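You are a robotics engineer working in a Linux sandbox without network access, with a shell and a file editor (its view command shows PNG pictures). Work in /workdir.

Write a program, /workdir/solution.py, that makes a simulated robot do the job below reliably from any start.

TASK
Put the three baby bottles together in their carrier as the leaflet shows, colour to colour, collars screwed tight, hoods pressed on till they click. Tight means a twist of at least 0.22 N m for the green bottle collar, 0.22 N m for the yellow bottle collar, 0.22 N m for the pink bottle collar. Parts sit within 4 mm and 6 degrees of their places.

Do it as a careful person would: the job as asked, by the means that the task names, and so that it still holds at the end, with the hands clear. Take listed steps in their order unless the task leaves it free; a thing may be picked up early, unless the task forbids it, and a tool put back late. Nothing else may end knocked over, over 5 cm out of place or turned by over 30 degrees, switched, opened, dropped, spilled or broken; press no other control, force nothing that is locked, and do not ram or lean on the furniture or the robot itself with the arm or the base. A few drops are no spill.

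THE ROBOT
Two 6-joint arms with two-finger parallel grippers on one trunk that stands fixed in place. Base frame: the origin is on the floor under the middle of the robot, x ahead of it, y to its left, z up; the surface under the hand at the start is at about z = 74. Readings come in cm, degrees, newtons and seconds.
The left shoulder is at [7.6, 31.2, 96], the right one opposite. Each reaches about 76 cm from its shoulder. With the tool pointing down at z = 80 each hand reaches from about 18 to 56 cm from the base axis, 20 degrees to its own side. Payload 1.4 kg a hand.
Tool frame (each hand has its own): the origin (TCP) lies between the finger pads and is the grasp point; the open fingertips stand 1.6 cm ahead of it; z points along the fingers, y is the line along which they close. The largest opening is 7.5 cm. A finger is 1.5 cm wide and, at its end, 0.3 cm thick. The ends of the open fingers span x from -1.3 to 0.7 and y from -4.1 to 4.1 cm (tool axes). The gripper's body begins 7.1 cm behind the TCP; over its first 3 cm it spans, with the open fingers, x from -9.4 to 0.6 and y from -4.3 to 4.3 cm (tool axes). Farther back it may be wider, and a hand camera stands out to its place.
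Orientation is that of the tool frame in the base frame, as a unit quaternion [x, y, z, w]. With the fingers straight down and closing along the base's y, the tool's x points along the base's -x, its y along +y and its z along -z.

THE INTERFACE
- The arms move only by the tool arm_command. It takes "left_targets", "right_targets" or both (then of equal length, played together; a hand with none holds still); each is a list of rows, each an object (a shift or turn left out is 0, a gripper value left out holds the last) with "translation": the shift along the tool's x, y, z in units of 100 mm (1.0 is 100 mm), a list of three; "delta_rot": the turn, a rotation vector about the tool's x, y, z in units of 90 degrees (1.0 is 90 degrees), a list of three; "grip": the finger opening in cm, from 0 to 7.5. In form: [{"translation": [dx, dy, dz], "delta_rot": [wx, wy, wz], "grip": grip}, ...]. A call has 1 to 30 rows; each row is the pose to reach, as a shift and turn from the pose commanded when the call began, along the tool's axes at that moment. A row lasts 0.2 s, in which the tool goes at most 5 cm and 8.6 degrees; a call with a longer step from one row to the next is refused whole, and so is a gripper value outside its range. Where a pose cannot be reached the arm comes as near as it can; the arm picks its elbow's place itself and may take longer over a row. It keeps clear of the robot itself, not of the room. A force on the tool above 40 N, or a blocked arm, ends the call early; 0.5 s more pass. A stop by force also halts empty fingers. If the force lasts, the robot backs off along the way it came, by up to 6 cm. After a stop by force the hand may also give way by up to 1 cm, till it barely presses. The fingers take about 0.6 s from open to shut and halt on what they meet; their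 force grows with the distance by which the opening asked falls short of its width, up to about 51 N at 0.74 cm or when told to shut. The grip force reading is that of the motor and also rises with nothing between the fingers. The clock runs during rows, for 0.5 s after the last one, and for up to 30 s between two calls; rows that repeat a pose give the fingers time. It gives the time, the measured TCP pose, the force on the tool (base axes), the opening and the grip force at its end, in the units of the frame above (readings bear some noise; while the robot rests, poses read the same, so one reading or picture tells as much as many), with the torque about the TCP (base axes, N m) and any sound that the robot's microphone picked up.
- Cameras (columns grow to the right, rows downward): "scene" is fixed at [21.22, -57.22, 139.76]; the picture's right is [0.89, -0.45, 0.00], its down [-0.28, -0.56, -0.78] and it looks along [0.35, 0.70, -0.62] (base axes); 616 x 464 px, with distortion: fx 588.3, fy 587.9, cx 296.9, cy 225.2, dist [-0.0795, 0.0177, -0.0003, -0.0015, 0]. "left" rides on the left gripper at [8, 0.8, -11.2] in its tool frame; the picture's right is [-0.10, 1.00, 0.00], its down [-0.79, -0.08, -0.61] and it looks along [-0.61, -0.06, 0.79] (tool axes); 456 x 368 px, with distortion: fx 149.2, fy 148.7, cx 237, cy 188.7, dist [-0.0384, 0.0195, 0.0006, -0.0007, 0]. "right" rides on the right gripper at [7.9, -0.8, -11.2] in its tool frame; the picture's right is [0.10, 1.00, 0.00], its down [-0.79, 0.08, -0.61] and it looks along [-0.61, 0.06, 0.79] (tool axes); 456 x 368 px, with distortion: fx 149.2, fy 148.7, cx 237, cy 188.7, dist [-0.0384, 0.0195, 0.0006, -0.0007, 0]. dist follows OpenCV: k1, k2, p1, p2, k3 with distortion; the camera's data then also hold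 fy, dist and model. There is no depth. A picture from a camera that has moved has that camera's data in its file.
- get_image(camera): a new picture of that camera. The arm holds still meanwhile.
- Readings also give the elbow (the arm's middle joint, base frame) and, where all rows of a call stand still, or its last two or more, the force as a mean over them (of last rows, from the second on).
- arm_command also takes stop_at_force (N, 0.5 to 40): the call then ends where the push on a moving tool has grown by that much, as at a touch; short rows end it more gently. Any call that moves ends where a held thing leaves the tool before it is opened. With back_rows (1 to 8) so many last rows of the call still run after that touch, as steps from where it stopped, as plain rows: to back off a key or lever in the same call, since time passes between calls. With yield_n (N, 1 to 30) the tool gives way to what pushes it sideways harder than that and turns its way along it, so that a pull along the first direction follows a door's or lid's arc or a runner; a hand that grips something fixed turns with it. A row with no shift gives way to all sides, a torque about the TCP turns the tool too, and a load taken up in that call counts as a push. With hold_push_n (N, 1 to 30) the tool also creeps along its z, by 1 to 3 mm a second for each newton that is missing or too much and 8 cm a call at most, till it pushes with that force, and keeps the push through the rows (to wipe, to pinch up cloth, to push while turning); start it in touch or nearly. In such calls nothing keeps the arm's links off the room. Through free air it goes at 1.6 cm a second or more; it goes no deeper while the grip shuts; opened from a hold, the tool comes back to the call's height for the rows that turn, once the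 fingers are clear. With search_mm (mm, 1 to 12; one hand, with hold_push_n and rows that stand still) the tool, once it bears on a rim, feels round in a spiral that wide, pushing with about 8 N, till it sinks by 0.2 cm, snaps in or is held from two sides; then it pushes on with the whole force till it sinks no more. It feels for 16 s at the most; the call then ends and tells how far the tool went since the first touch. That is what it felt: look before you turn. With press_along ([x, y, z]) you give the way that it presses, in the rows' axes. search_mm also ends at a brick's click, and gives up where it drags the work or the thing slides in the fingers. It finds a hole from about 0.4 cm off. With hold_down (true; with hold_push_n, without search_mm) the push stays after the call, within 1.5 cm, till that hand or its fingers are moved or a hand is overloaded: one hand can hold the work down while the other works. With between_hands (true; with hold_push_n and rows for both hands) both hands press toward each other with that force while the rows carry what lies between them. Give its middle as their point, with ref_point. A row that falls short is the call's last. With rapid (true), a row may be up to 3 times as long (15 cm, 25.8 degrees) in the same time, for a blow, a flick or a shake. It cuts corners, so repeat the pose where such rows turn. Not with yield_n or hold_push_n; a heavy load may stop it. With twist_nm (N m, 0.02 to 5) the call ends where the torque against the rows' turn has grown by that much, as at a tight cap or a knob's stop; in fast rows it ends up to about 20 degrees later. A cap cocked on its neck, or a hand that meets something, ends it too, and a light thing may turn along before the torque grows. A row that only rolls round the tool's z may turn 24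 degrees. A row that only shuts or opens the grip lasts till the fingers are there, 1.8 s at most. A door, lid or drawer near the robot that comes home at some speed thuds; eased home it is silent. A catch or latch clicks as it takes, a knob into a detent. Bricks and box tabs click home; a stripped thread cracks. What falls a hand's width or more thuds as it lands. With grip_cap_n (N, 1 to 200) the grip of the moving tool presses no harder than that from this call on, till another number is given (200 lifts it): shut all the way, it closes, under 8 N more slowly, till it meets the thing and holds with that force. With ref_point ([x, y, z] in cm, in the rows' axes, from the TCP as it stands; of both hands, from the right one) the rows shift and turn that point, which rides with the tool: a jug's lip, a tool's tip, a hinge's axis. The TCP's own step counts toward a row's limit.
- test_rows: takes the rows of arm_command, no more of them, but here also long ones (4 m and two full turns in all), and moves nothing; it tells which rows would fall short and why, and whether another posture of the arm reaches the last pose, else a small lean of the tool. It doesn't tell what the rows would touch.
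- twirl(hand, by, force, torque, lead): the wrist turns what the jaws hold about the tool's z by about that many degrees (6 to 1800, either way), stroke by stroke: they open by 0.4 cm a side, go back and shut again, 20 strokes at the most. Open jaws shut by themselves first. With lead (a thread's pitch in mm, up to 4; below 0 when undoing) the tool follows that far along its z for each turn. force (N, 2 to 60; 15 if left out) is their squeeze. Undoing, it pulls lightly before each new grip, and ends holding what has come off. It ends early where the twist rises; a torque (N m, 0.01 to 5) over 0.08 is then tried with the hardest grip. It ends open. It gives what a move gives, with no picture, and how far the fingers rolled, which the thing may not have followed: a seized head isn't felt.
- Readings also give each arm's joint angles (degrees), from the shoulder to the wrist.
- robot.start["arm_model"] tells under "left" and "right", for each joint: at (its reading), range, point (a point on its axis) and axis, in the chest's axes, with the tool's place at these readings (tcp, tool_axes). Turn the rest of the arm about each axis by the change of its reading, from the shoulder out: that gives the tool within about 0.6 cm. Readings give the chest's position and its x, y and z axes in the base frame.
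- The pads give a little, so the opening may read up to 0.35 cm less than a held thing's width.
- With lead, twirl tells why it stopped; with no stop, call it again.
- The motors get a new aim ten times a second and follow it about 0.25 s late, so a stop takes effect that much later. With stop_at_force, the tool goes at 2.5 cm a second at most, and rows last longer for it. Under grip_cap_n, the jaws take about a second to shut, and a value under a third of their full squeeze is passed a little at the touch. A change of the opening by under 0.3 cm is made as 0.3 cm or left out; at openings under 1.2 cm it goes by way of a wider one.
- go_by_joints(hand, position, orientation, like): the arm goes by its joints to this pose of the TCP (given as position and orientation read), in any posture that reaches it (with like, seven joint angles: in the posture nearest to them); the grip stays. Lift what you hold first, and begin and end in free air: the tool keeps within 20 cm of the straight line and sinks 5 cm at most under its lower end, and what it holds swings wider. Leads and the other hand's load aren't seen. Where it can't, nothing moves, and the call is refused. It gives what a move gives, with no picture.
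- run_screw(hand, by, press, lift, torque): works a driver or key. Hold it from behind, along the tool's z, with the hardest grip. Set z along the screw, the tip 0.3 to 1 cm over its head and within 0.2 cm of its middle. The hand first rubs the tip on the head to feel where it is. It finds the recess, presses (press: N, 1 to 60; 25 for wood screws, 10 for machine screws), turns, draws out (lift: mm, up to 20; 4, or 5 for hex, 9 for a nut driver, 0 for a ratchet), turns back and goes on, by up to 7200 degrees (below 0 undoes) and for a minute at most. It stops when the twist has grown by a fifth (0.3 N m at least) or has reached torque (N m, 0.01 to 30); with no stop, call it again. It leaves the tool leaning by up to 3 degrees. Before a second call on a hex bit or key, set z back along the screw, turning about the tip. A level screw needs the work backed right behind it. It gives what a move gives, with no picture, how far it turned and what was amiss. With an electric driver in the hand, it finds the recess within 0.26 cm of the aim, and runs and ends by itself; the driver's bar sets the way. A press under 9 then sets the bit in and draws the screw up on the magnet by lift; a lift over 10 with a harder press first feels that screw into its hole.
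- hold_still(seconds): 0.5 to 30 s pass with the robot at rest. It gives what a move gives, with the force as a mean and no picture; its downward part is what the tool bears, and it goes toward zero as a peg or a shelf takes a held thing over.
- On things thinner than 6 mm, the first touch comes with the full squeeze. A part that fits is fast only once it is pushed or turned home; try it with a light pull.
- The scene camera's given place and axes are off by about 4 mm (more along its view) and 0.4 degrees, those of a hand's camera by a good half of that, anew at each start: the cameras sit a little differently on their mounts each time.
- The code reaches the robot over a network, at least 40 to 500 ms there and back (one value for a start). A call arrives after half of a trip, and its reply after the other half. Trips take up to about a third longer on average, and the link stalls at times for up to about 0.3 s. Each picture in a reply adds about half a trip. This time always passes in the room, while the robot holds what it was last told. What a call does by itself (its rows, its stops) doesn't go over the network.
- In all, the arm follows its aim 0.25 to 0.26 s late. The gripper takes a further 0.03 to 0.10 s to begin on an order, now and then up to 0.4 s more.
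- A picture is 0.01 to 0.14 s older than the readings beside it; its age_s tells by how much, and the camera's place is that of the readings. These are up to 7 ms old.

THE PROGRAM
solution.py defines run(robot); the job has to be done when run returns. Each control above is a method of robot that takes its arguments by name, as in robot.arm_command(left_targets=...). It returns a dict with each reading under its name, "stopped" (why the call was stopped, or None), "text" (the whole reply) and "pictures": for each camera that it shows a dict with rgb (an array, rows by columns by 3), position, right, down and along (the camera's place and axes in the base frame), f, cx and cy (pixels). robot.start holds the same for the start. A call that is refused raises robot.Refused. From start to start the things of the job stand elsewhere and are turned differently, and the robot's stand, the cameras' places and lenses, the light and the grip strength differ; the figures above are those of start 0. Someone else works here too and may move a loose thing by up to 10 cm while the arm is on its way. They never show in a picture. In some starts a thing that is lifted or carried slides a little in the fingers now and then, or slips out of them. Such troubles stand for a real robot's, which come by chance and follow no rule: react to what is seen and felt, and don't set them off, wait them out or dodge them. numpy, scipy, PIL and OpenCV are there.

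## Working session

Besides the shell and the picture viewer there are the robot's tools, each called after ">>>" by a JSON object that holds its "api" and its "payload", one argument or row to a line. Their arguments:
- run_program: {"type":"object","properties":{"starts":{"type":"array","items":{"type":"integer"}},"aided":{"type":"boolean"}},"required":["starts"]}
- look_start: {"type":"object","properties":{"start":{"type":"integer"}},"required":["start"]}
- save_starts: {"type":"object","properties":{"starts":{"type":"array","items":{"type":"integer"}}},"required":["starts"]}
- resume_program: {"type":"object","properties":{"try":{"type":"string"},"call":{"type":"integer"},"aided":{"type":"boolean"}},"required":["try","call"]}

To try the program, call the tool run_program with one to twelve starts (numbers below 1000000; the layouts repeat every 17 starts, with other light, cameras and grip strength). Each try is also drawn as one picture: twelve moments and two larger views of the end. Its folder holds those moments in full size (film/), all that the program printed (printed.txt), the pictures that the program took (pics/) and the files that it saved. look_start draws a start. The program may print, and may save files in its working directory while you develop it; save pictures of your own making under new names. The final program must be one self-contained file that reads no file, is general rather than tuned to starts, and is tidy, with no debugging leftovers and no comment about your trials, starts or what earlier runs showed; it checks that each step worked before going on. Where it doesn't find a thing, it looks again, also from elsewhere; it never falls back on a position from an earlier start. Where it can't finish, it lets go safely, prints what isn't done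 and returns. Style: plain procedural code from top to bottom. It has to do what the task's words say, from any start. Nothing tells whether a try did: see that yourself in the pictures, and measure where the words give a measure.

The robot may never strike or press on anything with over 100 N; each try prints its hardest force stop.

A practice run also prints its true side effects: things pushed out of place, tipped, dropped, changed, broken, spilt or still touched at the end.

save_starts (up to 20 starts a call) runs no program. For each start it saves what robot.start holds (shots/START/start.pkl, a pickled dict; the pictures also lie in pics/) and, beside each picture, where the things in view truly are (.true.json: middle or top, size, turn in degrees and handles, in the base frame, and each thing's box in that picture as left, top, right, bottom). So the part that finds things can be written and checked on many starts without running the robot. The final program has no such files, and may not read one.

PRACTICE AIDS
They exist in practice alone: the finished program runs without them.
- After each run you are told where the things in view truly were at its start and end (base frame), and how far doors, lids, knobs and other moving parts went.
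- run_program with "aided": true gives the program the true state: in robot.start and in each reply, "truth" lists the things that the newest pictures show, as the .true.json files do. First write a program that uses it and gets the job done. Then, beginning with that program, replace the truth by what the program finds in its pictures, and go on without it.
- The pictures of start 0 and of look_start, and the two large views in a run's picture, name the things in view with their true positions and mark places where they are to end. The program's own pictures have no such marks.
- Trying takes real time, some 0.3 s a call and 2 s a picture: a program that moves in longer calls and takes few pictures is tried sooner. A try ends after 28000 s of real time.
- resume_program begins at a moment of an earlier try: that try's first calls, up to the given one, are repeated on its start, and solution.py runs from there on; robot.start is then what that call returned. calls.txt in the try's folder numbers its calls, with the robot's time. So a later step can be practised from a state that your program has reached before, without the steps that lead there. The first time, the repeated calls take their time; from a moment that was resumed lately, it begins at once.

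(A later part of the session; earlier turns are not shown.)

View /workdir/view/m0.png

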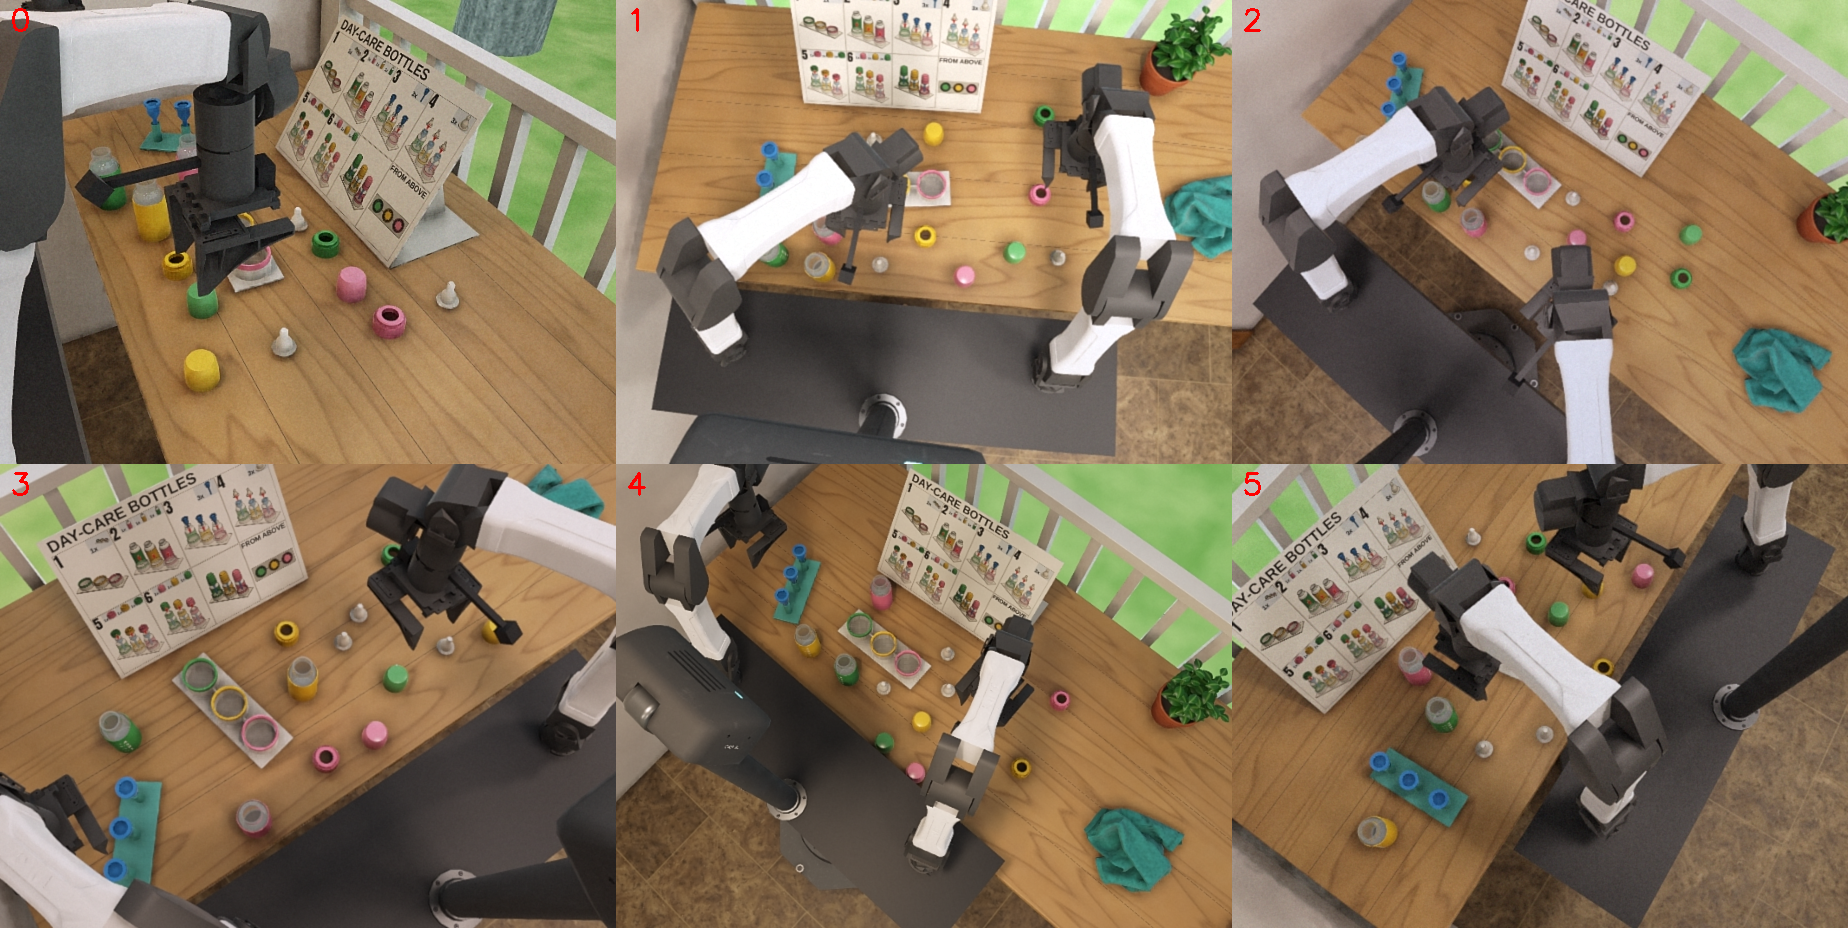

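View /workdir/view/m1.png

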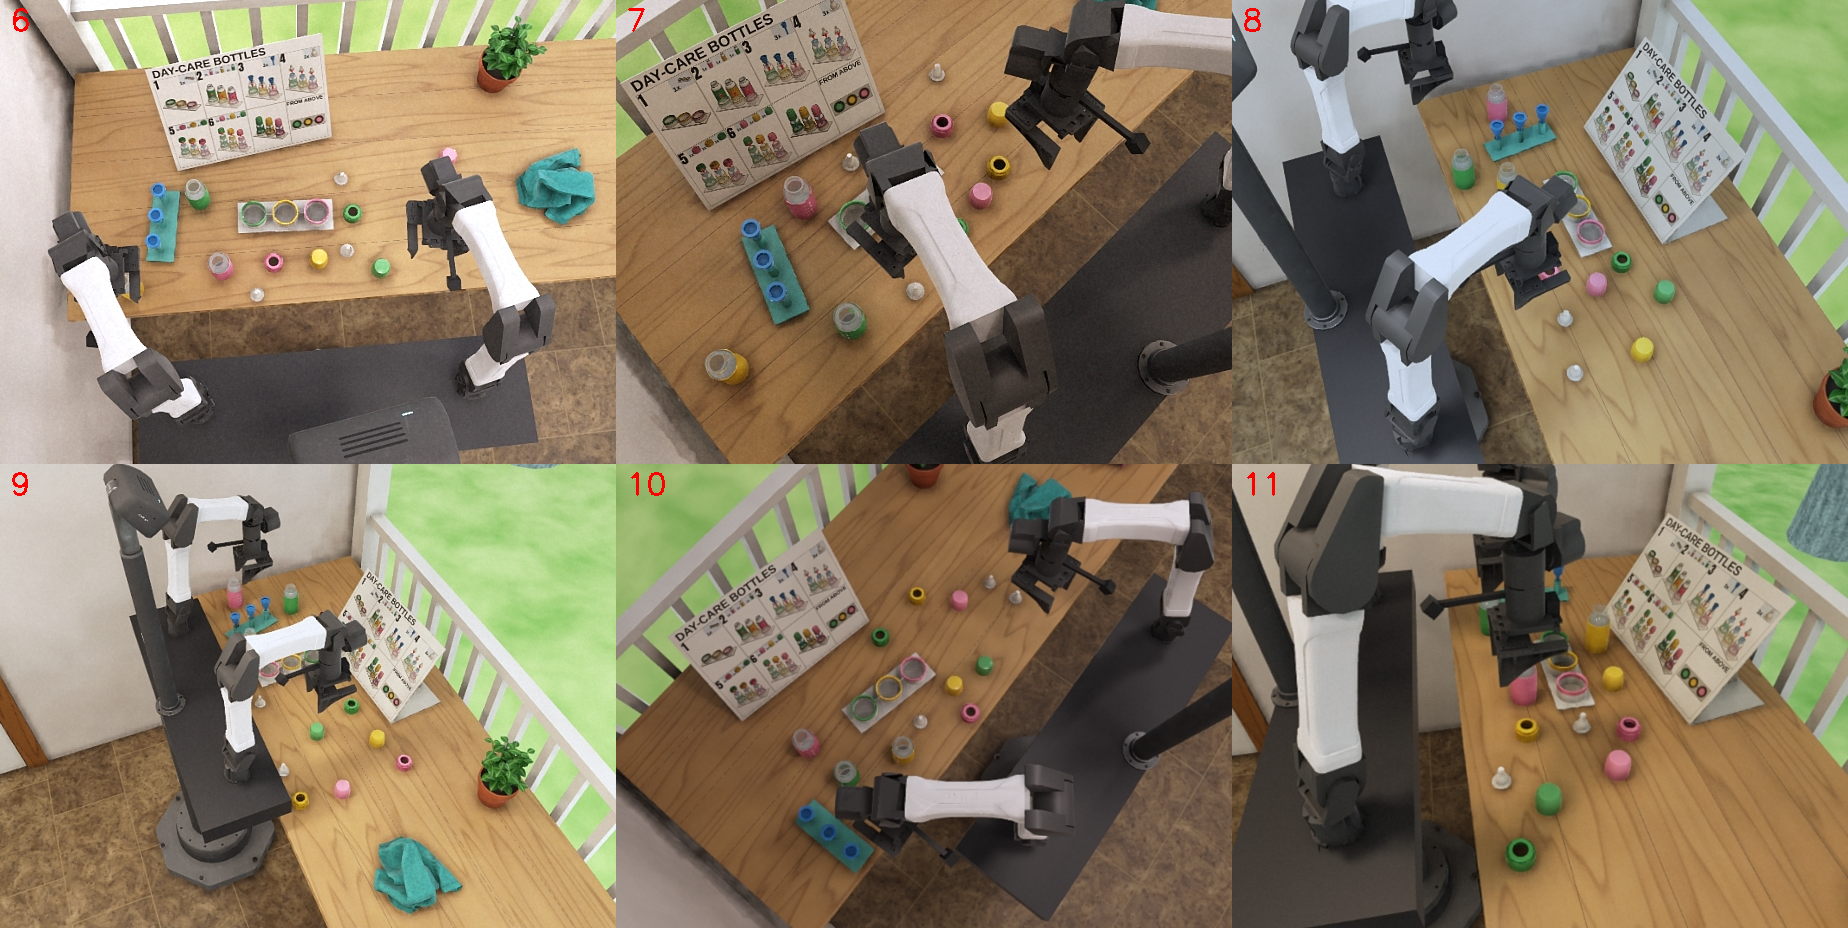

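View /workdir/view/m2.png

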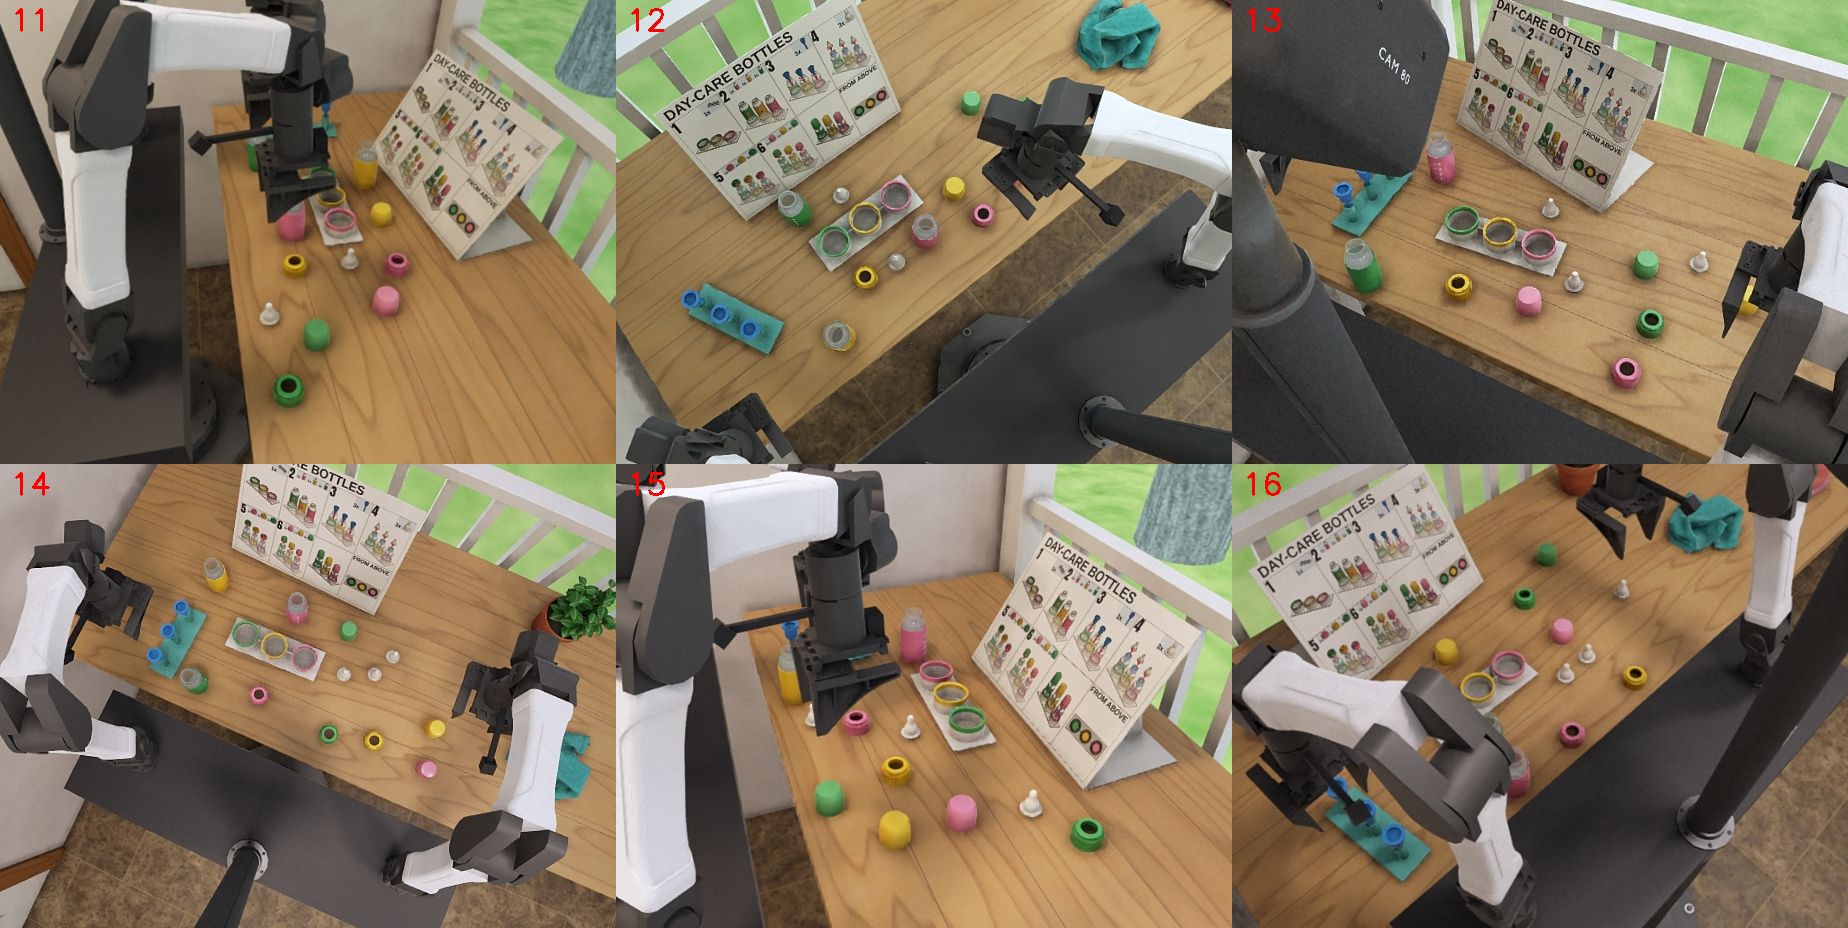

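```bash
cd /workdir; python3 -c "
import cv2, numpy as np
im=cv2.imread('shots/3/pics/000_scene.png')
cv2.imwrite('view/a.png',cv2.resize(im[0:330,30:330],None,fx=4.5,fy=4.5,interpolation=cv2.INTER_CUBIC))
ims=[cv2.resize(cv2.imread(f'shots/{i}/pics/000_{c}.png'),None,fx=2,fy=2,interpolation=cv2.INTER_CUBIC) for i,c in [(1,'left'),(1,'right'),(7,'left'),(11,'right')]]
cv2.imwrite('view/b.png',np.vstack([np.hstack(ims[:2]),np.hstack(ims[2:])]))
"
```

```text
(no output)
```

View /workdir/view/a.png

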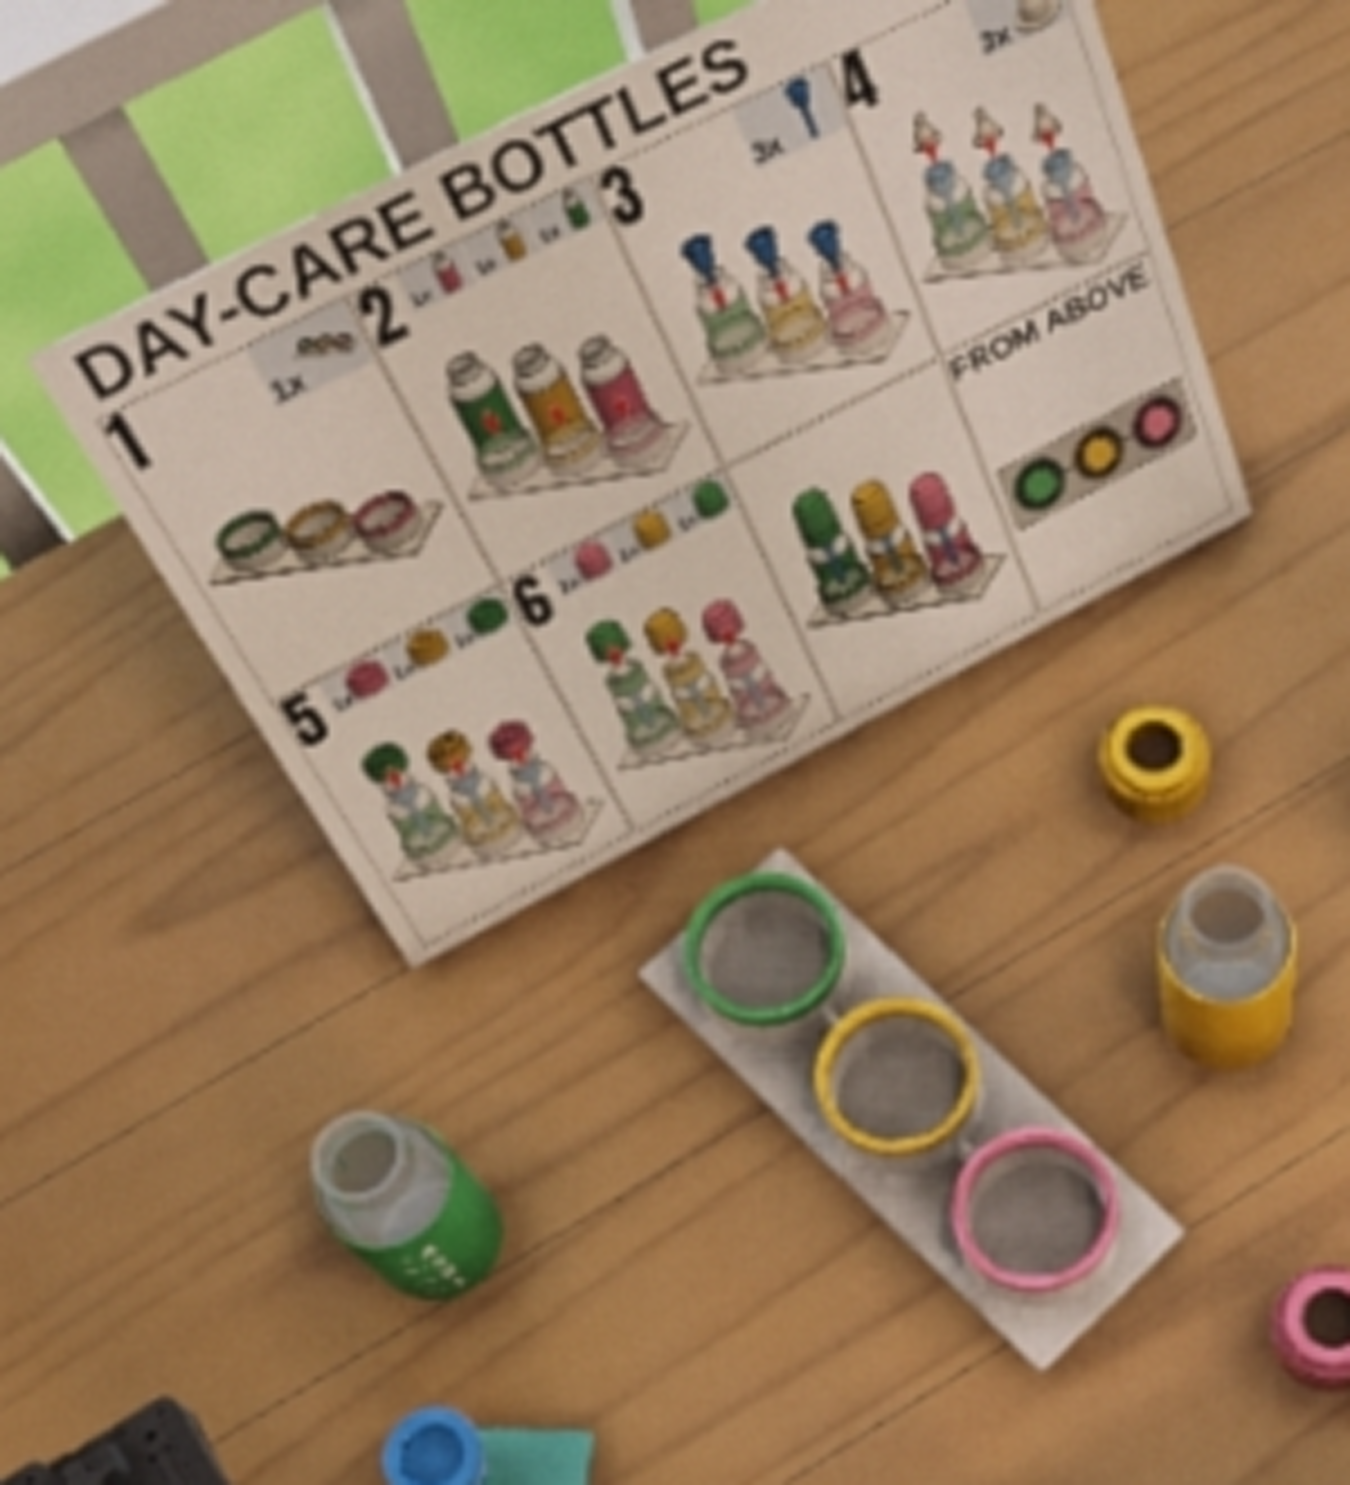

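View /workdir/view/b.png

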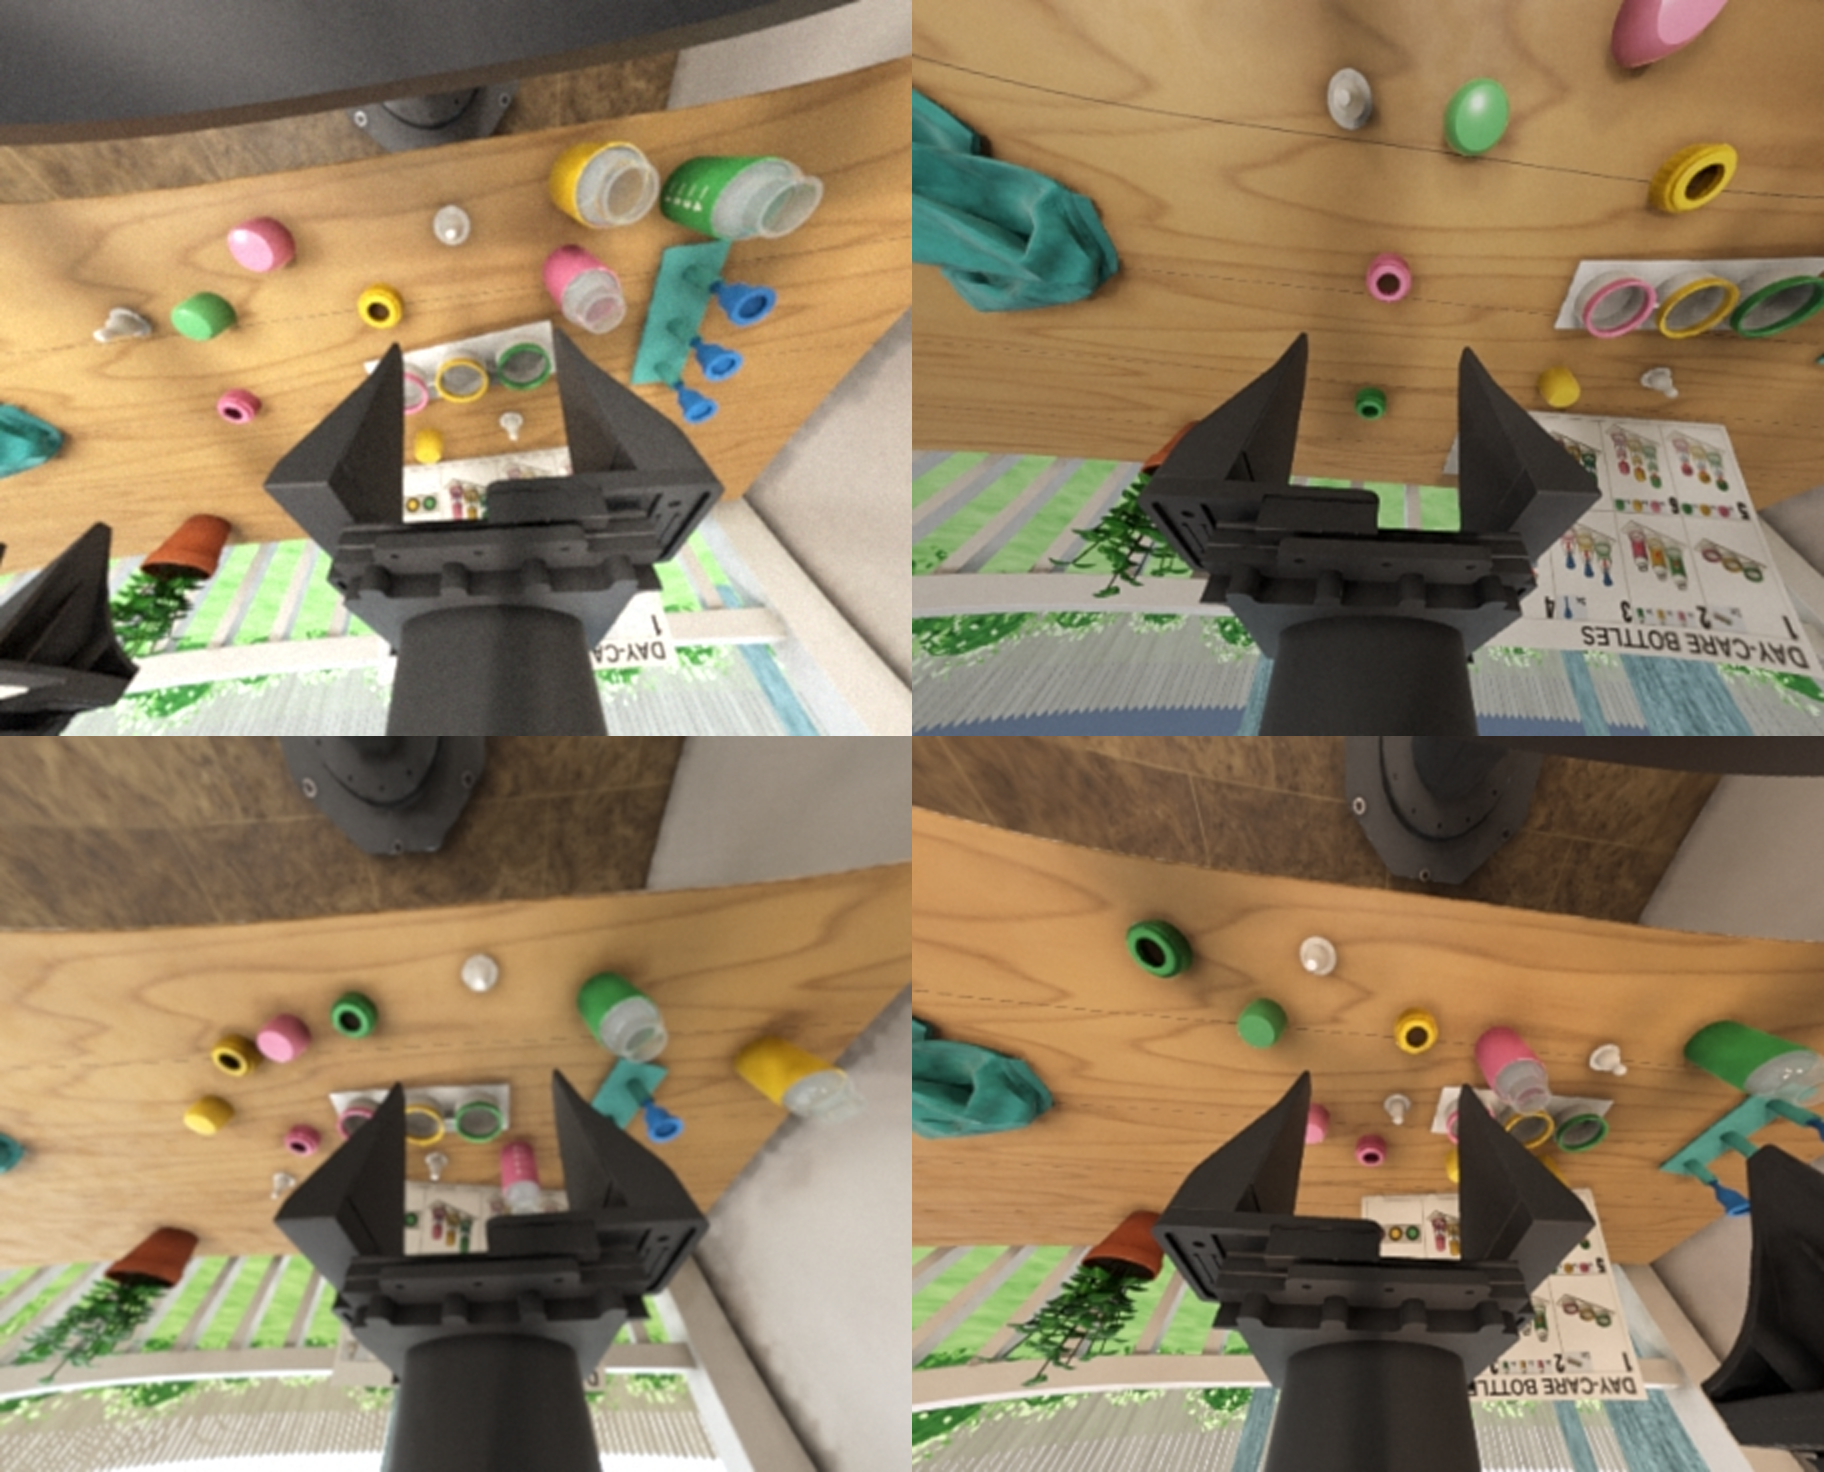

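```bash
cd /workdir; mkdir -p dev; cat > dev/chk.py <<'E'
import pickle, numpy as np
np.set_printoptions(precision=3,suppress=True,linewidth=150)
for i in [0,1,5,9]:
  s=pickle.load(open(f'shots/{i}/start.pkl','rb'))
  for h in ['left','right']:
    m=s['arm_model'][h]; P=np.array(m['point']);A=np.array(m['axis']);q=np.array(m['at']);T=np.array(m['tool_axes']);tcp=np.array(m['tcp'])
    def cl(p,a,r,b):
        t=np.linalg.lstsq(np.c_[a,-b],r-p,rcond=None)[0]; return p+a*t[0], r+b*t[1]
    W,W2=cl(P[5],A[5],P[6],A[6])
    u=P[1]-P[0];u[2]=0;r0=np.linalg.norm(u);u/=r0
    a=P[3]-P[1];b=P[4]-P[3];c=W-P[4]
    ang=lambda v:np.degrees(np.arctan2(v@u,v[2]))
    print(i,h,round(r0,3),np.linalg.norm(a).round(3),np.linalg.norm(b).round(3),np.linalg.norm(c).round(3),np.linalg.norm(W-W2).round(3),T@(tcp-W),T@A[6],'ang',(ang(a)-q[1]).round(2),(ang(b)-q[1]-q[3]).round(2),((ang(c)-q[1]-q[3]-q[4]+180)%360-180).round(2), np.degrees(np.arctan2(u[1],u[0])).round(2),q[0])
E
python3 dev/chk.py
```

```text
0 left 1.999 26.404 25.227 7.397 0.001 [ 4.397  0.008 16.639] [ 0.  0. -1.] ang 0.01 -13.76 0.04 38.7 -38.69
0 right 1.997 26.4 25.221 7.396 0.002 [ 4.4    0.005 16.631] [ 0. -0.  1.] ang -0.0 -13.76 -0.04 34.8 34.68
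1 left 2.001 26.4 25.224 7.4 0.003 [ 4.406  0.006 16.632] [ 0.  0. -1.] ang -0.0 -13.75 -0.01 -44.39 44.28
1 right 2.0 26.401 25.22 7.399 0.001 [ 4.398  0.    16.628] [ 0. -0.  1.] ang 0.0 -13.77 0.0 0.0 0.0
5 left 1.996 26.4 25.216 7.398 0.004 [ 4.399 -0.004 16.63 ] [-0.  0. -1.] ang 0.02 -13.77 -0.02 -13.62 13.47
5 right 2.001 26.398 25.222 7.399 0.002 [ 4.398  0.008 16.636] [-0.  0.  1.] ang -0.0 -13.77 0.01 46.01 46.1
9 left 2.006 26.401 25.228 7.401 0.003 [ 4.4    0.002 16.635] [-0.  0. -1.] ang -0.02 -13.77 0.02 13.55 -13.52
9 right 2.004 26.399 25.226 7.394 0.004 [ 4.398 -0.008 16.633] [-0. -0.  1.] ang -0.02 -13.76 -0.04 8.9 8.82
```

>>> {"api": "look_start", "payload": {
  "start": 4
}}

```text
time_s: 0.0
left_position: [27.7, 43.21, 98.99]
left_orientation: [-0.004, 1.0, 0.001, -0.004]
left_wrist_force: [0.6, -0.1, 1.0]
left_torque: [0.0, 0.0, 0.03]
left_opening: 7.5
left_grip_force: 0.0
left_joint angles: [-26.7, 4.9, 0.0, 97.4, 78.2, 90.3, -26.2]
left_elbow: [9.8, 31.9, 122.29]
right_position: [34.38, -19.38, 96.14]
right_orientation: [-0.004, 1.0, 0.004, 0.002]
right_wrist_force: [0.0, 0.0, -0.1]
right_torque: [-0.01, 0.04, -0.05]
right_opening: 7.5
right_grip_force: 0.0
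right_joint angles: [17.8, 15.7, 0.0, 90.8, 73.2, 89.6, 17.4]
right_elbow: [14.71, -27.19, 121.4]
chest position: [0.0, -0.02, 95.97]
chest axes: [[1.0, -0.0002, 0.0], [0.0002, 1.0, 0.0], [0.0, 0.0, 1.0]]
pictures: runs/002_start4/pics/000_scene.png, runs/002_start4/pics/000_right.png, runs/002_start4/pics/000_left.png
```

```bash
cd /workdir; cat > dev/kin.py <<'E'
import numpy as np
from scipy.spatial.transform import Rotation as Rot
SIDE={'left':1.0,'right':-1.0}
LIM=np.array([[-148,173],[-88,118],[2,175],[-88,88],[2,178],[-118,118]],float)
def rz(a):
    c,s=np.cos(np.radians(a)),np.sin(np.radians(a)); return np.array([[c,-s,0],[s,c,0],[0,0,1]])
def ry(a):
    c,s=np.cos(np.radians(a)),np.sin(np.radians(a)); return np.array([[c,0,s],[0,1,0],[-s,0,c]])
def rx(a):
    c,s=np.cos(np.radians(a)),np.sin(np.radians(a)); return np.array([[1,0,0],[0,c,-s],[0,s,c]])
def chain(hand,q):
    s=SIDE[hand]
    R1=rz(-s*q[0]); B=np.array([6,30*s,96.0]); S=B+R1@[2,0,0]
    E=S+R1@ry(q[1])@[0,0,26.4]
    F=E+R1@ry(q[1]+q[2]-13.76)@[0,0,25.222]
    R4=R1@ry(q[1]+q[2]+q[3]); W=F+R4@[0,0,7.4]
    R5=R4@rx(-s*(q[4]-90)); R=R5@rz(-s*q[5])
    p=W+R@[4.4,0,16.63]
    pts=np.array([B,S,E,F,W,W]); axes=np.array([[0,0,-s],R1[:,1],R1[:,1],R1[:,1],-s*R4[:,0],-s*R[:,2]])
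    return p,R,pts,axes
def fk(hand,q): return chain(hand,q)[:2]
def ik(hand,p,R):
    s=SIDE[hand]
    W=np.asarray(p)-R@[4.4,0,16.63]-[6,30*s,96.0]
    a=np.degrees(np.arctan2(W[1],W[0])); M=rz(-a)@R
    pitch=np.degrees(np.arctan2(M[0,2],M[2,2]))%360
    side=np.degrees(np.arcsin(np.clip(-M[1,2],-1,1)))
    N=rx(-side)@ry(-pitch)@M; roll=np.degrees(np.arctan2(N[1,0],N[0,0]))
    r=np.hypot(W[0],W[1])-2-7.4*np.sin(np.radians(pitch)); z=W[2]-7.4*np.cos(np.radians(pitch))
    d=np.hypot(r,z); c=(d*d-26.4**2-25.222**2)/(2*26.4*25.222)
    if abs(c)>1: return None
    e=np.arccos(c); q2=np.degrees(np.arctan2(r,z)-np.arctan2(25.222*np.sin(e),26.4+25.222*np.cos(e))); q3=np.degrees(e)+13.76
    return np.array([-s*a,q2,q3,pitch-q2-q3,90-s*side,-s*roll])
def tool(yaw,lean=0.0,side=0.0):
    return rz(yaw)@ry(180-lean)@rx(side)
def margin(q):
    if q is None: return -99
    return min((q-LIM[:,0]).min(),(LIM[:,1]-q).min(),q[2]-13.76-15)
E
cat > dev/chk2.py <<'E'
import pickle, numpy as np, sys, json
sys.path.insert(0,'dev')
from kin import *
np.set_printoptions(precision=2,suppress=True,linewidth=150)
for i in [0,5]:
  s=pickle.load(open(f'shots/{i}/start.pkl','rb'))
  for h in ['left','right']:
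    q=np.delete(s[h+'_joint angles'],2); p,R=fk(h,q); R0=Rot.from_quat(s[h+'_orientation']).as_matrix()
    print(p-s[h+'_position'],np.degrees(Rot.from_matrix(R@R0.T).as_rotvec()),ik(h,p,R)-q, chain(h,q)[3][4],s['arm_model'][h]['axis'][5])
def minlean(h,p):
    for lean in range(0,80,2):
        ok=[y for y in range(-180,180,5) for sg in (1,-1) if margin(ik(h,p,tool(y,sg*lean)))>4]
        if ok: return lean
    return None
def radlean(h,p):
    y=np.degrees(np.arctan2(p[1]-30*SIDE[h],p[0]-6))
    for lean in range(0,91,2):
        if margin(ik(h,p,tool(y,lean)))>4: return lean
for i in range(17):
    T={}
    for c in ['scene','left','right']:
        for t in json.load(open(f'shots/{i}/pics/000_{c}.true.json'))['things']:
            T[(t['name'],tuple(t['centre']))]=t
    c=[t for t in T.values() if 'carrier' in t['name']][0]
    d=np.array([np.cos(np.radians(c['yaw'])),np.sin(np.radians(c['yaw']))])
    out=[]
    for k in (-1,0,1):
        p=np.r_[np.array(c['centre'][:2])+k*7.6*d,90]
        out.append([(minlean(h,p),radlean(h,p)) for h in SIDE])
    print(i,out)
    print('    ',' '.join(f"{k[0].replace('bottle ','').replace('sleeved ','')[0]}{k[0].split()[-1][0]}:{radlean('left',np.r_[k[1][:2],T[k]['foot_top_z'][1]-1])}/{radlean('right',np.r_[k[1][:2],T[k]['foot_top_z'][1]-1])}" for k in sorted(T) if 'carrier' not in k[0]))
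E
python3 dev/chk2.py
```

```text
[-0.04 -0.02 -0.02] [-0.14  0.09  0.04] [ 0. -0.  0. -0.  0.  0.] [ 0.78  0.63 -0.01] [0.7805, 0.6252, -0.0032]
[-0.07 -0.01 -0.01] [0.01 0.15 0.04] [ 0. -0.  0. -0.  0. -0.] [-0.82 -0.57 -0.01] [-0.8223, -0.569, -0.0065]
[-0.01  0.01 -0.01] [-0.01  0.02 -0.04] [-0.  0. -0.  0.  0. -0.] [ 0.97 -0.23  0.01] [0.9725, -0.2329, 0.0071]
[ 0.02 -0.01 -0.01] [-0.01 -0.01  0.03] [ 0.  0. -0.  0.  0.  0.] [-0.69 -0.72 -0.01] [-0.6934, -0.7205, -0.0072]
0 [[(0, 0), (54, 54)], [(0, 0), (40, 40)], [(0, 2), (22, 26)]]
     gc:24/42 gh:0/0 gb:0/60 pc:48/20 ph:32/26 pb:0/78 tt:14/0 tt:14/52 tt:None/46 vt:0/None vt:2/None vt:12/None yc:0/12 yh:0/0 yb:0/36
1 [[(0, 0), (14, 22)], [(0, 4), (0, 10)], [(2, 16), (0, 2)]]
     gc:None/24 gh:28/0 gb:0/32 pc:60/0 ph:0/0 pb:0/14 tt:0/0 tt:52/0 tt:12/34 vt:0/44 vt:0/52 vt:0/64 yc:0/0 yh:32/20 yb:0/8
2 [[(0, 6), (None, None)], [(0, 6), (62, 62)], [(0, 10), (46, 46)]]
     gc:78/6 gh:None/30 gb:0/48 pc:38/22 ph:8/8 pb:0/28 tt:0/2 tt:24/0 tt:16/32 vt:0/None vt:6/None vt:20/None yc:0/54 yh:32/0 yb:0/None
3 [[(0, 10), (40, 40)], [(0, 0), (26, 26)], [(0, 0), (0, 14)]]
     gc:None/0 gh:14/0 gb:0/74 pc:0/0 ph:0/0 pb:0/12 tt:42/0 tt:22/0 tt:40/0 vt:0/74 vt:0/66 vt:0/62 yc:22/8 yh:70/0 yb:0/0
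4 [[(0, 0), (32, 32)], [(0, 0), (6, 18)], [(0, 0), (0, 4)]]
     gc:34/0 gh:0/0 gb:0/4 pc:None/6 ph:0/0 pb:0/44 tt:0/0 tt:8/0 tt:12/6 vt:0/60 vt:0/82 vt:0/None yc:58/0 yh:0/0 yb:0/30
5 [[(0, 0), (0, 10)], [(0, 0), (14, 24)], [(0, 4), (36, 36)]]
     gc:34/0 gh:0/0 gb:0/56 pc:12/8 ph:14/0 pb:0/62 tt:0/14 tt:0/42 tt:50/28 vt:0/None vt:0/None vt:0/None yc:0/0 yh:6/0 yb:0/None
6 [[(0, 8), (46, 46)], [(2, 14), (34, 34)], [(16, 22), (16, 22)]]
     gc:28/4 gh:14/0 gb:12/None pc:0/12 ph:None/24 pb:0/40 tt:0/12 tt:8/0 tt:44/26 vt:0/None vt:0/None vt:14/None yc:66/0 yh:0/0 yb:0/None
7 [[(0, 10), (52, 52)], [(2, 16), (38, 38)], [(14, 22), (28, 28)]]
     gc:0/0 gh:36/42 gb:0/56 pc:40/16 ph:0/0 pb:24/None tt:0/22 tt:30/58 tt:None/36 vt:0/None vt:8/None vt:22/None yc:16/0 yh:46/0 yb:0/None
8 [[(4, 16), (60, 60)], [(10, 22), (48, 48)], [(28, 28), (36, 36)]]
     gc:42/28 gh:None/32 gb:0/48 pc:4/0 ph:30/8 pb:2/None tt:44/0 tt:22/0 tt:0/18 vt:0/None vt:0/None vt:14/None yc:0/0 yh:None/4 yb:0/42
9 [[(0, 0), (22, 26)], [(0, 0), (2, 14)], [(0, 0), (0, 4)]]
     gc:32/0 gh:20/0 gb:0/None pc:None/2 ph:None/0 pb:0/None tt:26/0 tt:0/0 tt:8/0 vt:0/42 vt:0/52 vt:0/66 yc:58/0 yh:70/0 yb:0/20
10 [[(0, 8), (None, 82)], [(0, 6), (58, 58)], [(0, 6), (42, 42)]]
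     gc:30/60 gh:0/0 gb:0/None pc:0/8 ph:34/8 pb:20/None tt:0/38 tt:34/0 tt:48/0 vt:0/None vt:0/None vt:6/None yc:48/36 yh:0/12 yb:0/58
11 [[(0, 0), (42, 42)], [(0, 4), (30, 30)], [(0, 14), (10, 20)]]
     gc:48/0 gh:34/0 gb:0/44 pc:40/14 ph:46/0 pb:0/0 tt:14/0 tt:0/20 tt:20/0 vt:0/None vt:0/None vt:8/None yc:0/0 yh:24/32 yb:18/58
12 [[(0, 10), (52, 52)], [(2, 16), (38, 38)], [(14, 22), (28, 28)]]
     gc:None/0 gh:None/16 gb:26/86 pc:10/0 ph:34/0 pb:0/6 tt:0/14 tt:54/0 tt:24/50 vt:0/None vt:4/None vt:20/None yc:0/28 yh:20/0 yb:0/44
13 [[(0, 0), (52, 52)], [(0, 0), (38, 38)], [(0, 4), (24, 28)]]
     gc:24/0 gh:34/6 gb:0/50 pc:8/0 ph:0/0 pb:10/None tt:0/0 tt:16/42 tt:62/12 vt:0/None vt:0/None vt:0/None yc:0/18 yh:None/0 yb:26/None
14 [[(0, 0), (44, 44)], [(0, 0), (32, 32)], [(0, 0), (6, 18)]]
     gc:0/0 gh:20/20 gb:0/38 pc:0/4 ph:42/0 pb:8/42 tt:6/0 tt:22/0 tt:38/4 vt:0/64 vt:0/74 vt:0/None yc:10/0 yh:50/0 yb:2/None
15 [[(16, 24), (42, 42)], [(6, 18), (54, 54)], [(2, 16), (72, 72)]]
     gc:None/22 gh:0/0 gb:0/None pc:0/20 ph:22/0 pb:10/None tt:0/20 tt:0/24 tt:46/16 vt:0/80 vt:0/None vt:0/None yc:0/0 yh:6/0 yb:0/40
16 [[(0, 0), (24, 28)], [(0, 2), (2, 14)], [(0, 12), (0, 4)]]
     gc:54/6 gh:None/20 gb:0/6 pc:0/0 ph:30/0 pb:0/0 tt:4/0 tt:18/0 tt:None/0 vt:0/52 vt:0/62 vt:0/78 yc:12/0 yh:20/26 yb:26/None
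```

View /workdir/runs/002_start4/pics/000_scene.png

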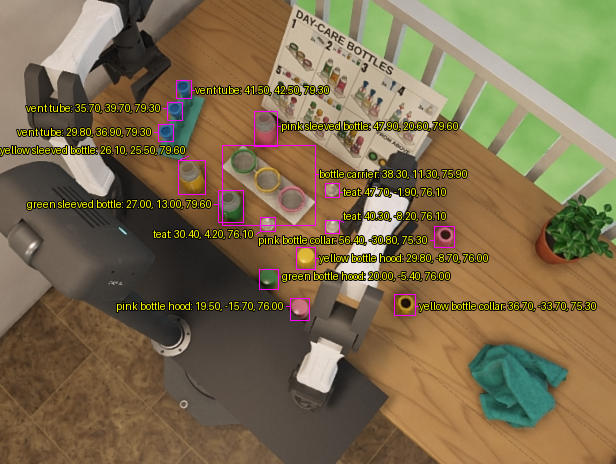

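```bash
cd /workdir; cat > dev/rob.py <<'E'
import numpy as np, pickle, os
from kin import *
np.set_printoptions(precision=2,suppress=True,linewidth=170)
class Rob:
    def __init__(s,robot):
        s.r=robot; s.last=robot.start; s.log=[robot.start]; s.cmd={h:s.pose(h) for h in SIDE}; s.n=0
    def pose(s,h,rep=None):
        rep=rep or s.last
        return np.array(rep[h+'_position'],float),Rot.from_quat(rep[h+'_orientation']).as_matrix()
    def call(s,name,**k):
        s.last=getattr(s.r,name)(**k); s.n+=1; s.last['call']=(name,k,s.n); s.last['cmd']=dict(s.cmd); s.log.append(s.last); return s.last
    def rows(s,h,poses,grip=None):
        p0,R0=s.cmd[h]; out=[]
        for p,R in poses:
            row={'translation':(R0.T@(p-p0)/10).tolist(),'delta_rot':(np.degrees(Rot.from_matrix(R0.T@R).as_rotvec())/90).tolist()}
            if grip is not None: row['grip']=grip
            out.append(row)
        return out
    def line(s,h,p,R,v=4.0,w=7.5):
        p0,R0=s.cmd[h]; rv=Rot.from_matrix(R@R0.T).as_rotvec()
        n=max(1,int(np.ceil(max(np.linalg.norm(p-p0)/v,np.degrees(np.linalg.norm(rv))/w))))
        return [(p0+(p-p0)*t,Rot.from_rotvec(rv*t).as_matrix()@R0) for t in np.arange(1,n+1)/n]
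    def play(s,h,poses,grip=None,**k):
        for i in range(0,len(poses),30):
            part=poses[i:i+30]; rows=s.rows(h,part,grip); s.cmd[h]=part[-1]
            rep=s.call('arm_command',**{h+'_targets':rows},**k)
            if rep['stopped']:
                print('STOPPED',rep['stopped']); s.cmd[h]=s.pose(h); break
        return rep
    def move(s,h,p,R=None,grip=None,v=4.0,w=7.5,**k):
        R=s.cmd[h][1] if R is None else R
        return s.play(h,s.line(h,np.array(p,float),R,v,w),grip,**k)
    def err(s,h,p=None,R=None):
        if p is None: p,R=s.cmd[h]
        pm,Rm=s.pose(h); return pm-p,np.degrees(Rot.from_matrix(Rm@R.T).as_rotvec())
    def show(s,h,tag=''):
        e,w=s.err(h); L=s.last
        print(s.n,tag,'t',L['time_s'],'pos',np.array(L[h+'_position']),'err',e,w,'F',np.array(L[h+'_wrist_force']),'T',np.array(L[h+'_torque']),'op',L[h+'_opening'],L[h+'_grip_force'],list(L['pictures']) or '',L['stopped'] or '')
    def save(s,name='log.pkl'):
        pickle.dump(s.log,open(name,'wb'))
E
cat > solution.py <<'E'
import sys, os
sys.path.insert(0,'/workdir/dev')
import numpy as np
from rob import *
def run(robot):
    print(os.getcwd(), [k for k in dir(robot) if not k.startswith('_')])
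    r=Rob(robot)
    print(robot.start.keys())
    rep=r.move('right',[25,-45,98],tool(-30)); print(rep['text']); print(rep.keys()); r.show('right')
    rep=r.call('get_image',camera='scene'); print(rep['text']); print(rep.keys())
    r.last=r.log[-2]
    for p,y,l in [([35,25,97],0,0),([38,11,97],0,0),([38,11,92],-30,0),([38,11,92],30,0),([38,11,92],-80,0),([44,5,92],-30,20),([50,5,92],-30,35),([38,0,90],-40,0)]:
        r.move('left',p,tool(y,l)); r.show('left')
        keep=r.last
        r.call('get_image',camera='left'); r.last=keep
    r.save()
E
```

```text
(no output)
```

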